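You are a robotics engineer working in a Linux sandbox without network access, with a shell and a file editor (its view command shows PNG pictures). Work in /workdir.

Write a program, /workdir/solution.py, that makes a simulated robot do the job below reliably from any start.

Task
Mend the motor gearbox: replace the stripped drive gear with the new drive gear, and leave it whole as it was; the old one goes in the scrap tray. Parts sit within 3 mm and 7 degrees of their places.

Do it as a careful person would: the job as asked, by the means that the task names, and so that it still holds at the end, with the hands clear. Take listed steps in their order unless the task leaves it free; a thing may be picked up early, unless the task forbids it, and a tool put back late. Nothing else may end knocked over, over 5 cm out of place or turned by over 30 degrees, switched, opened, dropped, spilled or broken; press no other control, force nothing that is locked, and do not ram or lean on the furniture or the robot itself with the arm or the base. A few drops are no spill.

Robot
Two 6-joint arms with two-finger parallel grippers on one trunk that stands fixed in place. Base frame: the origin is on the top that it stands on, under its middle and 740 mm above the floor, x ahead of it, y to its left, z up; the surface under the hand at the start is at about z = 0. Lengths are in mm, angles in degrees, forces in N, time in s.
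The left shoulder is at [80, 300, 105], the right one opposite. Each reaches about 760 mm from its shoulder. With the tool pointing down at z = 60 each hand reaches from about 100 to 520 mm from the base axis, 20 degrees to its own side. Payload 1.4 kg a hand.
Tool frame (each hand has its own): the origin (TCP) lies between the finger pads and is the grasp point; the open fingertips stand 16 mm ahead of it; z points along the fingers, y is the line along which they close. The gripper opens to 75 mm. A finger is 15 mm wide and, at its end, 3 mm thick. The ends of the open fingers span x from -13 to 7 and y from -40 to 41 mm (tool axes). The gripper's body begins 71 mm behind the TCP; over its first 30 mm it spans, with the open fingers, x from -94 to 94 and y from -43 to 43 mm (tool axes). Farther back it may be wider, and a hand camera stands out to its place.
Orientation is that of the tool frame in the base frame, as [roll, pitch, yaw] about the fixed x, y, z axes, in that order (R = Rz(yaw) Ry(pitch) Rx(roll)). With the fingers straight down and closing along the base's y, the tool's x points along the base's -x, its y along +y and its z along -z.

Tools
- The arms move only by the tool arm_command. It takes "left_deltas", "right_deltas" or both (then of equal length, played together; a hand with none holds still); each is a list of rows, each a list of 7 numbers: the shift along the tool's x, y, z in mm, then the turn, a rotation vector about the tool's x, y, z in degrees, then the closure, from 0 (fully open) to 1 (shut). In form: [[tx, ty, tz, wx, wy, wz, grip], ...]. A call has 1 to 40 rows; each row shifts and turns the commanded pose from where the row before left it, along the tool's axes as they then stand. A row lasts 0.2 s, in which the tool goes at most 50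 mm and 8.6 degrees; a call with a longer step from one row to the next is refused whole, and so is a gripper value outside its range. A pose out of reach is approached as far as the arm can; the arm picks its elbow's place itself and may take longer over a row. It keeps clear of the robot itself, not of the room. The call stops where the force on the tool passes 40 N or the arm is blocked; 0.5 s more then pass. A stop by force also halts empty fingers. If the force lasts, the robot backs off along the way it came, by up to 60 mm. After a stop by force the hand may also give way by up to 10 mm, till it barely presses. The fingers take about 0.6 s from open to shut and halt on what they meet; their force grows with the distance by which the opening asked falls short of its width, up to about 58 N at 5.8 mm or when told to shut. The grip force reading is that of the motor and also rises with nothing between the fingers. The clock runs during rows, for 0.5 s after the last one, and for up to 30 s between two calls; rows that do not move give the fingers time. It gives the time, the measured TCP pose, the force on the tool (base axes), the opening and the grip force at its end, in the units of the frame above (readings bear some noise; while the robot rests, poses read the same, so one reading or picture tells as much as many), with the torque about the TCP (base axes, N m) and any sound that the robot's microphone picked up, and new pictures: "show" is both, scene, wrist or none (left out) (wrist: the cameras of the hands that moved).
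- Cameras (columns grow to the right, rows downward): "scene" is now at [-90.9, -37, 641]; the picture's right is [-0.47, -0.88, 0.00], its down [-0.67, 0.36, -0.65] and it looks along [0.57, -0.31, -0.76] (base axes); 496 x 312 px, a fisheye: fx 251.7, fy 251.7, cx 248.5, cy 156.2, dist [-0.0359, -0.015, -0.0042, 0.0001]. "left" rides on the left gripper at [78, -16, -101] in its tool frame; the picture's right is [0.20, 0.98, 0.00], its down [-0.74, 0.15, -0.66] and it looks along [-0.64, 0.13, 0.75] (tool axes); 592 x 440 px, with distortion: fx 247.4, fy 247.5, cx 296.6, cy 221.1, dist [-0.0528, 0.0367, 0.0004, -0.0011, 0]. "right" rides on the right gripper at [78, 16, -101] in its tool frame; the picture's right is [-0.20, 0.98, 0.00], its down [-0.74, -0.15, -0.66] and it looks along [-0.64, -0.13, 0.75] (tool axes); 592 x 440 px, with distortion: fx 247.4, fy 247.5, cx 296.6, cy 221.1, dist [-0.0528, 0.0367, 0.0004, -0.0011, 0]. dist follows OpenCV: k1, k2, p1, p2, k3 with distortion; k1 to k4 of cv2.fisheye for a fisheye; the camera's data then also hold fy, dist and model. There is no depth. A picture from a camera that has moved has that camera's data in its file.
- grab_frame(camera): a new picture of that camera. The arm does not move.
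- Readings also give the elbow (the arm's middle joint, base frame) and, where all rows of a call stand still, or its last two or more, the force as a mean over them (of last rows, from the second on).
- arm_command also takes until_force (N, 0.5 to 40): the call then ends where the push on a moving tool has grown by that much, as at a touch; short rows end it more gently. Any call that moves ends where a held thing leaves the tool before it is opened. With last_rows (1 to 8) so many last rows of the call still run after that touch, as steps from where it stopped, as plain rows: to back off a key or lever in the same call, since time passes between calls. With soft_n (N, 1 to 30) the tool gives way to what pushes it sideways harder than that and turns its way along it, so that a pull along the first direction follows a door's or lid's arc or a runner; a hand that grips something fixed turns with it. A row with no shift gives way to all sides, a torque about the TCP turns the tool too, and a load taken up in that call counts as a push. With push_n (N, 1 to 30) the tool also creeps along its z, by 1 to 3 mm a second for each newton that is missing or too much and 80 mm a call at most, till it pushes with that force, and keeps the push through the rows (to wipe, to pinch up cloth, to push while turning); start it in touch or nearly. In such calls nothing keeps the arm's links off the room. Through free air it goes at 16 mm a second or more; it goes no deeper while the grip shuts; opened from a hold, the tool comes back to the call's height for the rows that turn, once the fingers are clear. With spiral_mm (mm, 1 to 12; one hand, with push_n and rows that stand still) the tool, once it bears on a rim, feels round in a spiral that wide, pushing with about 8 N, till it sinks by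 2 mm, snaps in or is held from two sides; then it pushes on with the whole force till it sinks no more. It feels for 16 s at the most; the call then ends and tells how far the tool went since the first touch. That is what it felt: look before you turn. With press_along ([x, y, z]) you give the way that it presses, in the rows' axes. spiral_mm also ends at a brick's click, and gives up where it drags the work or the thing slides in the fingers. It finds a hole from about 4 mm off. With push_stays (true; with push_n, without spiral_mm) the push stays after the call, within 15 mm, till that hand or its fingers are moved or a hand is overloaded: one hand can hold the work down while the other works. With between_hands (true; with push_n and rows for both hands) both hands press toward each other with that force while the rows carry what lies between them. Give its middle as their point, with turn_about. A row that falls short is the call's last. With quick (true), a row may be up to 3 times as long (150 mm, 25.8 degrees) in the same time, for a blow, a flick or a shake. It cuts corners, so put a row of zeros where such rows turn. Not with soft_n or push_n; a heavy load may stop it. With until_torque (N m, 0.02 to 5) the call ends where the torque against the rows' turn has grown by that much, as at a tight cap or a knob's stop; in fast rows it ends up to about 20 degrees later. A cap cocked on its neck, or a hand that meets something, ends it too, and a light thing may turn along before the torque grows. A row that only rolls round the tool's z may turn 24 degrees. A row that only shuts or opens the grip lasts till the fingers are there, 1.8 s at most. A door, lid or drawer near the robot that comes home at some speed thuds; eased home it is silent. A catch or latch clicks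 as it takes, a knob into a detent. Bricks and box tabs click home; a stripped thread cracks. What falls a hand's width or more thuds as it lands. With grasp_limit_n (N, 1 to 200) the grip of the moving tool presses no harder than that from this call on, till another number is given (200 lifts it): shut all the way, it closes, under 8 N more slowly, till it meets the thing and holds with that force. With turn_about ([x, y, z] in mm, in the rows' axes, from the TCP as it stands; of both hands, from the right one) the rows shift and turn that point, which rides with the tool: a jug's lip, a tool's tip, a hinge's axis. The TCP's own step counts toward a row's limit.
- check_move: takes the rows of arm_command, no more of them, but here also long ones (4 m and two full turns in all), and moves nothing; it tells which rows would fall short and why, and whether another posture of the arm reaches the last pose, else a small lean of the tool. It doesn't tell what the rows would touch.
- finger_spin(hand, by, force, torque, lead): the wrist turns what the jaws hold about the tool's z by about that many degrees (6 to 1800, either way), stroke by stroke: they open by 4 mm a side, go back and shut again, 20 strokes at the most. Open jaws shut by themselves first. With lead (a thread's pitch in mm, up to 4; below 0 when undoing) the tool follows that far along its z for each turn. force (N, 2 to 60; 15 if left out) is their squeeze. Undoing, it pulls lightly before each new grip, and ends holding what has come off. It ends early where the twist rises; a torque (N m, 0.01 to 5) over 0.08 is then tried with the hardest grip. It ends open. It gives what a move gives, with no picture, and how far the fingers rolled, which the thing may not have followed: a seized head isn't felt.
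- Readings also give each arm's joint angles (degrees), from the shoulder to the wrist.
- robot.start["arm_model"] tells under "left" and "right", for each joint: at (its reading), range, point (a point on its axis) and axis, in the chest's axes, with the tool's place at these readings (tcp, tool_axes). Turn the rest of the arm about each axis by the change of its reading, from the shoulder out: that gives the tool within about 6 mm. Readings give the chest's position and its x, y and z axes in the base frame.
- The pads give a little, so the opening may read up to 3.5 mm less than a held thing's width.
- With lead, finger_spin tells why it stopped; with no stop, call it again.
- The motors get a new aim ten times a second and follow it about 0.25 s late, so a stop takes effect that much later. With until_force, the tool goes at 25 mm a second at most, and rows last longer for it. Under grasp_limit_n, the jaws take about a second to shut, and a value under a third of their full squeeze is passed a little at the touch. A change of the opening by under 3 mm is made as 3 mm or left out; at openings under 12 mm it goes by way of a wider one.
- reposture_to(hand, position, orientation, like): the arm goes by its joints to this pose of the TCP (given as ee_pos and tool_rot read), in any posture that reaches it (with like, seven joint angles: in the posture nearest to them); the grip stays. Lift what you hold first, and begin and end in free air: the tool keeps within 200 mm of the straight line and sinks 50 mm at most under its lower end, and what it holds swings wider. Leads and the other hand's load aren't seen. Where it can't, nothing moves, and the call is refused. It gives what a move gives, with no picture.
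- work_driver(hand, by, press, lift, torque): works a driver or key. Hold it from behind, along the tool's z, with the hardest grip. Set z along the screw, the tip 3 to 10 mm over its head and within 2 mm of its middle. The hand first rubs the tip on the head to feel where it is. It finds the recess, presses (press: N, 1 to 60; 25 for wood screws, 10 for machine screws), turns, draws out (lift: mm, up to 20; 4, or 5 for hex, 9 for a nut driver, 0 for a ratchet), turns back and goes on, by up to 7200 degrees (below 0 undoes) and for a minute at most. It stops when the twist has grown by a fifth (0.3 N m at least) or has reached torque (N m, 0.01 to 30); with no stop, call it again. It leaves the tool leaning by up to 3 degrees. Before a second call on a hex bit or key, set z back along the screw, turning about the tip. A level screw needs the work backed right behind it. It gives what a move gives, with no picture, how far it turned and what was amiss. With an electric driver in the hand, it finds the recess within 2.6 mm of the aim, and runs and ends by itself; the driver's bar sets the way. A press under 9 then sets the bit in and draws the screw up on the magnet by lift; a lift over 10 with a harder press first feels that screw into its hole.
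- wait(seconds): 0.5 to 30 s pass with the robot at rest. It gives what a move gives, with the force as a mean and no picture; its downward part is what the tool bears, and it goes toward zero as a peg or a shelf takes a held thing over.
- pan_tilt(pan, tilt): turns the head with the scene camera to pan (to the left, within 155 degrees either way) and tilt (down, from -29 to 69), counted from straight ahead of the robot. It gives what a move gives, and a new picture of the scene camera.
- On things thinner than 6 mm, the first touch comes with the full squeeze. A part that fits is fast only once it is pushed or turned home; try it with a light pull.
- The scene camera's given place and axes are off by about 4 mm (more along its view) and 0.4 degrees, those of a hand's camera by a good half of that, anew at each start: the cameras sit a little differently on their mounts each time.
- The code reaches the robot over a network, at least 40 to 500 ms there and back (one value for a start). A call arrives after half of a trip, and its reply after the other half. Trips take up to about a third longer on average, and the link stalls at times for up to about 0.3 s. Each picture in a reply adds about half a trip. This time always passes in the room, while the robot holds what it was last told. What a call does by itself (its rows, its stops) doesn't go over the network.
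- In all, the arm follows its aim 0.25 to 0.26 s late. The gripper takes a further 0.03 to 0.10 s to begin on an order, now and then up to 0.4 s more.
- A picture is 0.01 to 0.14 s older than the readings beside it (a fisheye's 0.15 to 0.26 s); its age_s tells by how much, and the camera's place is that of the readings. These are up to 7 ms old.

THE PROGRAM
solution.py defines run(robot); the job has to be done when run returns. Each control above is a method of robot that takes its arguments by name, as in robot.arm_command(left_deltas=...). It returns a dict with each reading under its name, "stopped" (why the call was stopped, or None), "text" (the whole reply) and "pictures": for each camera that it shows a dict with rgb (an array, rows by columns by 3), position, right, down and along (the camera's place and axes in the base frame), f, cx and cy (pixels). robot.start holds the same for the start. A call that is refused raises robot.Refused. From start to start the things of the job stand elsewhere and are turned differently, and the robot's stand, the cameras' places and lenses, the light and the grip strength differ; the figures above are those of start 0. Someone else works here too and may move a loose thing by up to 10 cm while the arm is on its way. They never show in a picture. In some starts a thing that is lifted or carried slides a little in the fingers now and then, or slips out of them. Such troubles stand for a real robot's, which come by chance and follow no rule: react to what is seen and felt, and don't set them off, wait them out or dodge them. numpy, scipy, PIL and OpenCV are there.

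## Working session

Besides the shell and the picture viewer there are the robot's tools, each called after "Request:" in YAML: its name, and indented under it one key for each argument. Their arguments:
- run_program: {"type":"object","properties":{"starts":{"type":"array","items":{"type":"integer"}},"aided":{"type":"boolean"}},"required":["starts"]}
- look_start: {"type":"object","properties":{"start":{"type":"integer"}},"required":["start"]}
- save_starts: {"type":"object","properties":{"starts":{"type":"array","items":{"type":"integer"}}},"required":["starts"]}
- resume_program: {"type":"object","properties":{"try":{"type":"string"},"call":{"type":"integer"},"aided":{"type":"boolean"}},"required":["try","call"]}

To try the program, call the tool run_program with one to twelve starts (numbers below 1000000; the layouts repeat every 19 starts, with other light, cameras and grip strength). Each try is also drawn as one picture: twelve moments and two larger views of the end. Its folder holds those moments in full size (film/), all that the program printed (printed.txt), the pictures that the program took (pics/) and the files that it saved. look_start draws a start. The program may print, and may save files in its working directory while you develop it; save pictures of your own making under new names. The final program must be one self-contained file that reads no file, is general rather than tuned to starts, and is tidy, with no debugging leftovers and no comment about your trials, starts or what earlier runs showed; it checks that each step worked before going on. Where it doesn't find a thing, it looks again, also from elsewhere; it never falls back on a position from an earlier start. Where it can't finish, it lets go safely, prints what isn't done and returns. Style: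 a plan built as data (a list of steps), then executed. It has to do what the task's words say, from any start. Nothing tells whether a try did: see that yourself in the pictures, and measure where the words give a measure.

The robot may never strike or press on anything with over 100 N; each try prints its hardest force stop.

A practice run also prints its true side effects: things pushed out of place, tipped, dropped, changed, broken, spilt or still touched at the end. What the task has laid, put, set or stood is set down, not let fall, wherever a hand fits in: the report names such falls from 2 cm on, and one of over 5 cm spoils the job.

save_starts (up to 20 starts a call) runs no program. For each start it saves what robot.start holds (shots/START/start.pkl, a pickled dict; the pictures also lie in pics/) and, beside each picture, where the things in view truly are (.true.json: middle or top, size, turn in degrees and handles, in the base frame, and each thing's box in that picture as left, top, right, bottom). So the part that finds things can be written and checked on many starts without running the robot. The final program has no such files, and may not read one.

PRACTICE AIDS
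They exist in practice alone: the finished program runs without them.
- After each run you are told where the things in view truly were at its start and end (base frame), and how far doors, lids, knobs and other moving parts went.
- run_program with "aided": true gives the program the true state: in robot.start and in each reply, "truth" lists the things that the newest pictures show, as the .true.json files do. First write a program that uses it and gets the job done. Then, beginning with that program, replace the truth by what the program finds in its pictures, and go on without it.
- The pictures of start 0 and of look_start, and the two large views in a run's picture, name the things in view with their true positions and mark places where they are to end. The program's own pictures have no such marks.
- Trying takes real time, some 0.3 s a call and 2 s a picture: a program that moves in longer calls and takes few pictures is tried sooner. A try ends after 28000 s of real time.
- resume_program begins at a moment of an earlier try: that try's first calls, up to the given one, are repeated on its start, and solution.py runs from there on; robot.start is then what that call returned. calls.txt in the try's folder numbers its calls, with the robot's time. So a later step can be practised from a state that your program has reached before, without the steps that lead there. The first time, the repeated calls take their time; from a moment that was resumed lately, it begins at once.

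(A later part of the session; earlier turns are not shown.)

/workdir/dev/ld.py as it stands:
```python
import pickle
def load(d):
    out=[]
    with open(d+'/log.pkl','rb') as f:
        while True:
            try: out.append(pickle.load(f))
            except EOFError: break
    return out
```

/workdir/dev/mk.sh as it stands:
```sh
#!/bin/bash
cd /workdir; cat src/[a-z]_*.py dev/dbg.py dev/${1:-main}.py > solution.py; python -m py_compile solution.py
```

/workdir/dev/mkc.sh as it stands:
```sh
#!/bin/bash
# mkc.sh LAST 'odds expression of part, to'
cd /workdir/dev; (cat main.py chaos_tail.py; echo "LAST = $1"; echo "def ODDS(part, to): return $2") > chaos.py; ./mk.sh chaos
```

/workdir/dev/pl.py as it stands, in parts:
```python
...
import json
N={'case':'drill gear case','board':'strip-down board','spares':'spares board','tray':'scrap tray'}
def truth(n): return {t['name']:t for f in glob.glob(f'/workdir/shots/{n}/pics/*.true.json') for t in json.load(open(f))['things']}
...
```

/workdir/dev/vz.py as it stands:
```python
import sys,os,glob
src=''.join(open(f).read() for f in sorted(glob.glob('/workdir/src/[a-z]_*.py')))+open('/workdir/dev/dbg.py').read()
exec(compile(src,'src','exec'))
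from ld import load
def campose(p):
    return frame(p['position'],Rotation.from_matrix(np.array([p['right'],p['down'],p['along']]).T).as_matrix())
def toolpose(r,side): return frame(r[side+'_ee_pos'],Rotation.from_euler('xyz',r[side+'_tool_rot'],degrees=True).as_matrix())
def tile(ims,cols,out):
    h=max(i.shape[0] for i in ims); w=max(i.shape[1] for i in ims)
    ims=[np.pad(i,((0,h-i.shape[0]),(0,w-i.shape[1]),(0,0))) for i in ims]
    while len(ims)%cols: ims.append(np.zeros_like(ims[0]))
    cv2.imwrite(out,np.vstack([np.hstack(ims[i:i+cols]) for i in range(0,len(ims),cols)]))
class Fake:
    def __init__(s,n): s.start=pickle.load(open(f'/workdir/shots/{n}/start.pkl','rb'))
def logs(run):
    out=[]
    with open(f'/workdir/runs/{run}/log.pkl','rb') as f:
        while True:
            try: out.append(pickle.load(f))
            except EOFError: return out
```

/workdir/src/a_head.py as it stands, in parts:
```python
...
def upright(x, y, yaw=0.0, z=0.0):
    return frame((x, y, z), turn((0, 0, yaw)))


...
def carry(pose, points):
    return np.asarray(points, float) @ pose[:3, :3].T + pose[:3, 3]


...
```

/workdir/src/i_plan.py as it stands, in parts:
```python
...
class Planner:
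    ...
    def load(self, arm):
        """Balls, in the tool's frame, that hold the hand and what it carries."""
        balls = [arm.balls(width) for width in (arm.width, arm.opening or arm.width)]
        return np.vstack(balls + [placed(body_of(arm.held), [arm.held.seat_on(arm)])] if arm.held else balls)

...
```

View /workdir/runs/022_start63/film.png

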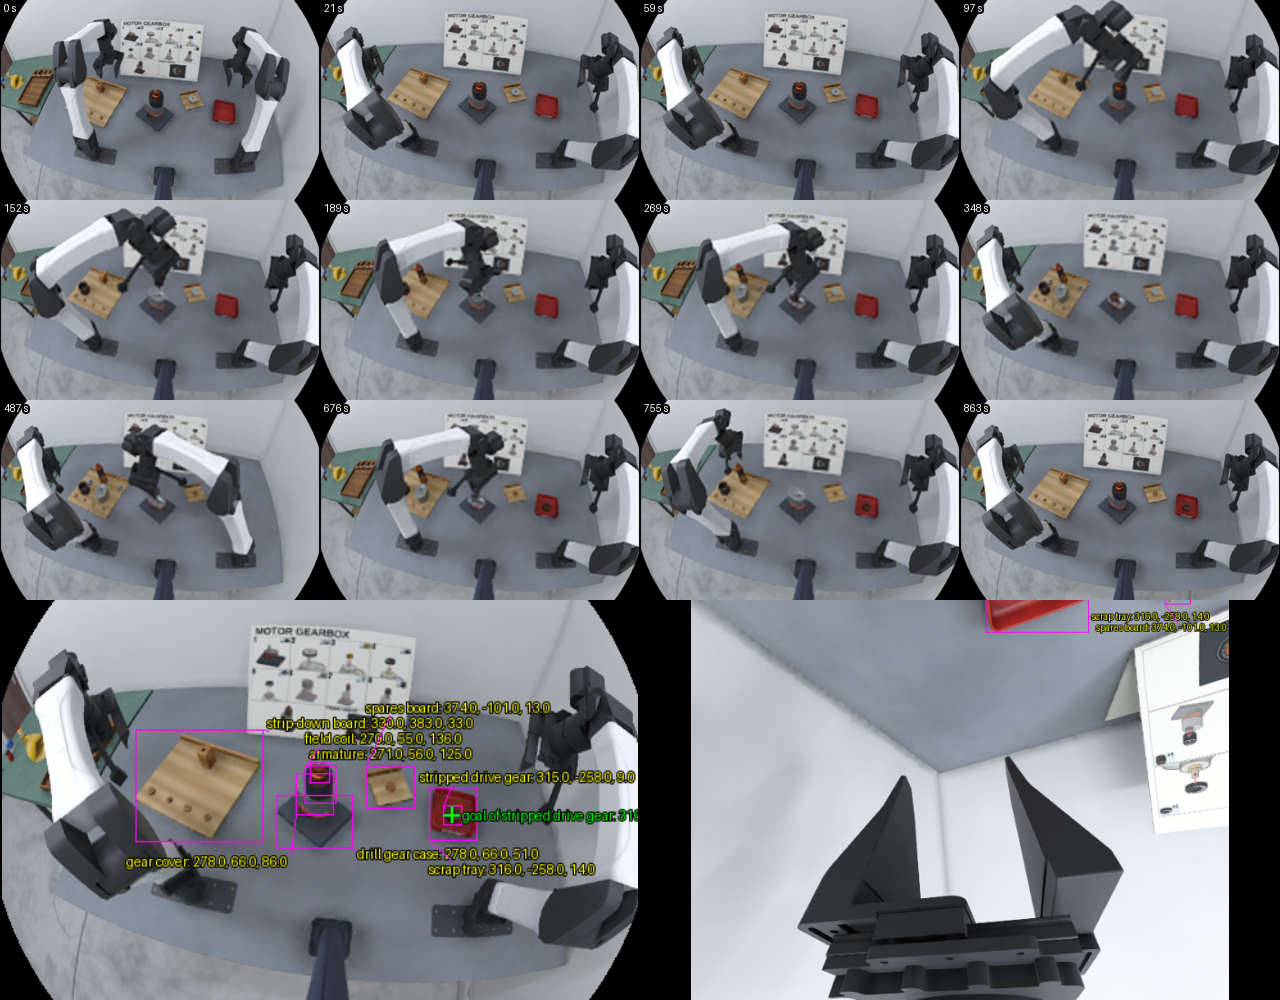

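```bash
cd /workdir; cut -c1-60 /tmp/pl.txt; grep -c "FAIL\|VIA\|NOVANT\|<room" /tmp/pl.txt; ls runs/022_start63 runs/022_start63/film; ls runs/022_start63/pics | wc -l; ls runs/022_start63/pics | tail -5; sed -n '150,165p' runs/022_start63/calls.txt | cut -c1-250
```

```text
0 246s room -3 coil L364/0/p56>L277/0/p56 z260 | armat L365/
1 300s room 12 coil L373/0/p56 (7s)>L279/0/p56 z260 | armat 
2 278s room 12 coil L295/0/p56>L287/0/p56 z257 | armat L296/
3 308s room -2 coil L342/0/p56 (5s)>L283/0/p56 z258 (3s) | a
4 281s room 10 coil L287/0/p56>L289/0/p56 z257 | armat L288/
5 297s room 10 coil L334/0/p56>L287/0/p56 z257 | armat L335/
6 283s room 9 coil L315/0/p56>L289/0/p56 z257 | armat L316/0
7 213s room -1 coil L228/0/p56>L285/0/p56 z258 | armat L229/
8 79s room 7 coil L291/0/p56>L281/0/p56 z257 | armat L292/0/
9 52s room 13 coil L288/0/p56>L289/0/p56 z256 | armat L289/0
3
runs/022_start63:
calls.txt
film
film.png
pics
printed.txt
solution.py

runs/022_start63/film:
00_0s.png
01_21s.png
02_59s.png
03_97s.png
04_152s.png
05_189s.png
06_269s.png
07_348s.png
08_487s.png
09_676s.png
10_755s.png
11_863s.png
396
264_left.png
267_right.json
267_right.png
268_right.json
268_right.png
150 602.7 s arm_command
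151 604.9 s arm_command
152 607.4 s arm_command
153 609.6 s arm_command
154 611.5 s arm_command
155 624.2 s arm_command
156 629.5 s arm_command
157 632.0 s arm_command
158 633.9 s arm_command
159 636.5 s arm_command
160 638.9 s arm_command
161 640.8 s arm_command
162 650.2 s arm_command
163 653.2 s arm_command
164 655.5 s arm_command
165 657.5 s arm_command
```

```bash
cd /workdir/dev; cat ../runs/022_start63/pics/264_left.json | head -30 | tr -d '\n '; echo; cat > stack.py <<'EOF'
# stack.py OUT RUNS... : the last pictures of the open spindle
import sys,glob,json,re,numpy as np,cv2
from vz import upright,carry,tile
from pl import truth
ims=[]
for run in sys.argv[2:]:
    n=int(run.split('start')[-1]); t=truth(n%19)['drill gear case']; top=carry(upright(*t['centre'][:2],t['yaw']),(-13,0,88)); hits=[]
    for f in sorted(glob.glob(run+'/pics/*_left.json')+glob.glob(run+'/pics/*_right.json'),key=lambda f:int(re.findall(r'(\d+)_[lr]',f)[-1]))[60:]:
        j=json.load(open(f)); R=np.array([j['right'],j['down'],j['along']]); p=R@(top-j['position'])
        if p[2]<20 or np.linalg.norm(p)>260: continue
        u=np.array([j['cx'],j['cy']])+j['f']*p[:2]/p[2]
        if not(30<u[0]<560 and 30<u[1]<410): continue
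        im=cv2.imread(f[:-4]+'png'); r=int(55*j['f']/np.linalg.norm(p)); c=cv2.getRectSubPix(im,(2*r,2*r),tuple(map(float,u))); c=cv2.resize(c,(260,260),interpolation=cv2.INTER_CUBIC)[::-1,::-1].copy()
        m=c[60:170,80:180].astype(int); blue=((m[...,0]-m[...,2]>55)&(m[...,0]>110)).sum()
        if blue>150: hits.append((f,c))
    f,c=hits[-1]; cv2.putText(c,'%d %s'%(n,f.split('/')[-1][:-5]),(4,16),0,0.5,(0,255,255),1); ims.append(c)
tile(ims,4,sys.argv[1])
EOF
python stack.py /tmp/m.jpg ../runs/022_*; grep "FAIL\|VIA\|NOVANT\|<room" /tmp/pl.txt | grep -o "^[0-9]* \|.\{40\}<room[^|]*\|FAIL.*\|.\{30\}VIA[^|]*"
```

```text
{"position":[174.6,143.2,282.4],"right":[0.6236,0.7651,-0.1606],"down":[0.3016,-0.0458,0.9523],"along":[0.7212,-0.6423,-0.2593],"f":247.4,"cx":296.6,"cy":221.1,"fy":247.5,"dist":[-0.0528,0.0367,0.0004,-0.0011,0],"model":"radial","age_s":0.015}
0 
 | space L350/0/p80>L307/-30/p80 z148 | <room -3 ends -3 29> 
3 
26/0/p80 (11s)>L313/-30/p80 z192 (6s) | <room -2 ends -2 29> 
7 
L223/0/p80 (5s)>L255/50/p80 z147 (4s) | <room -1 ends -1 29> 
10 
 | space L330/0/p80>L372/-50/p80 z148 | <room -2 ends -2 29> 
```

View /tmp/m.jpg

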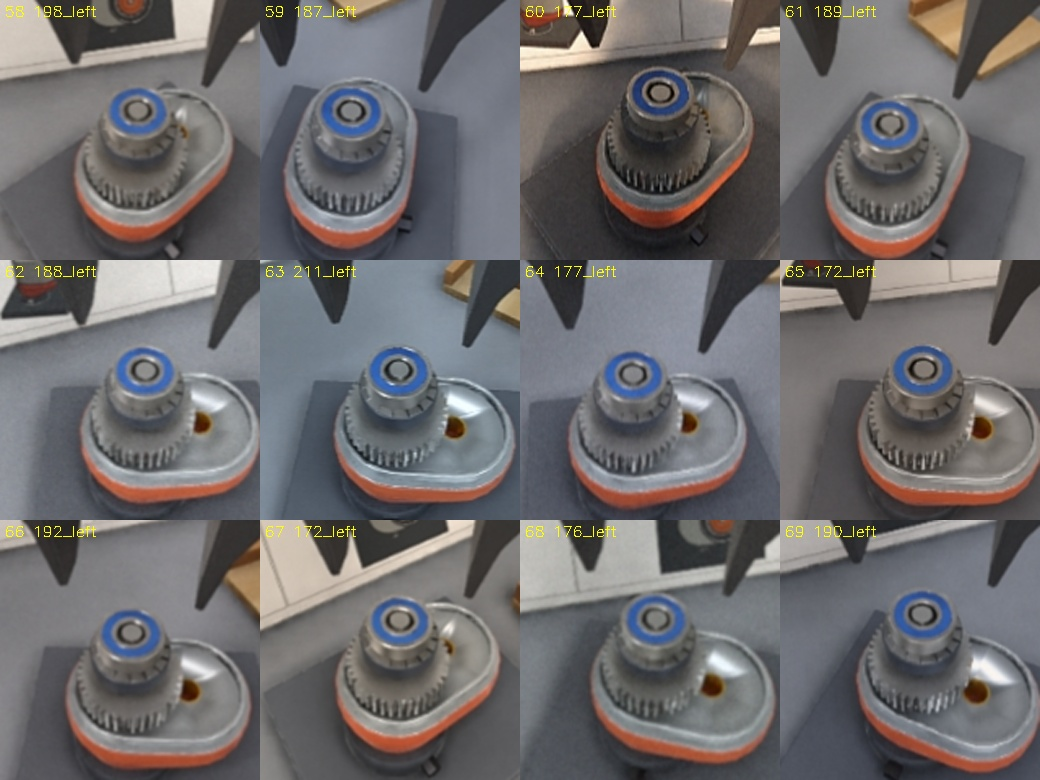

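```bash
cd /workdir; cp solution.py old/solution_good1.py; rm -rf old/src_good1; cp -r src old/src_good1; for r in runs/0*; do if ! grep -q "DROP" $r/printed.txt 2>/dev/null; then grep -H "slipped" $r/printed.txt 2>/dev/null | grep -v "^[^:]*:#" ; fi; done | cut -c1-150; ls runs | cut -d_ -f1 | uniq -c | tr '\n' ' '
```

```text
runs/015_start0/printed.txt:move armature to rest: the armature slipped from the fingers
runs/015_start8/printed.txt:move cover to case: the cover slipped from the fingers
runs/016_start20/printed.txt:move coil to case: the coil slipped from the fingers
runs/016_start20/printed.txt:move coil to case: the coil slipped from the fingers
runs/019_start39/printed.txt:move new gear to case: the new gear slipped from the fingers
runs/019_start42/printed.txt:move ratchet to board: the ratchet slipped from the fingers
runs/019_start43/printed.txt:move bearing to board: the bearing slipped from the fingers
runs/019_start45/printed.txt:move new gear to case: the new gear slipped from the fingers
runs/022_start63/printed.txt:move new gear to case: the new gear slipped from the fingers
runs/022_start63/printed.txt:move ratchet to case: the ratchet slipped from the fingers
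      1 002       1 003       3 004       1 005       1 006       1 007       2 008      12 009       1 010      12 011       8 012       1 013       1 014       4 015      12 016       8 017       2 018      12 019       1 020      10 021      12 022 
```

```bash
cd /workdir; cat runs/0{17,19,21,22}_*/printed.txt | grep -v "^#\|^   \|^calls\|^Done" | sed 's/^[^:]*: //; s/\[.*\]//; s/[0-9]\+/N/g' | sort | uniq -c | sort -rn; dev/mkc.sh 25 '0.33'
```

```text
     22 the bearing is not where it was
     18 the ratchet slipped from the fingers
     18 the left hand halted: out of reach
     15 the bearing slipped from the fingers
     12 the coil slipped from the fingers
     12 the armature slipped from the fingers
     11 the new gear slipped from the fingers
     11 the cover slipped from the fingers
      8 something is in the way of the left hand
      7 the spacer slipped from the fingers
      5 the old gear slipped from the fingers
      4 the ratchet is not where it was
      3 the spacer is not where it was
      1 the old gear is not where it was
      1 the cover is not where it was
      1 the coil is not where it was
      1 something is in the way of the right hand
```

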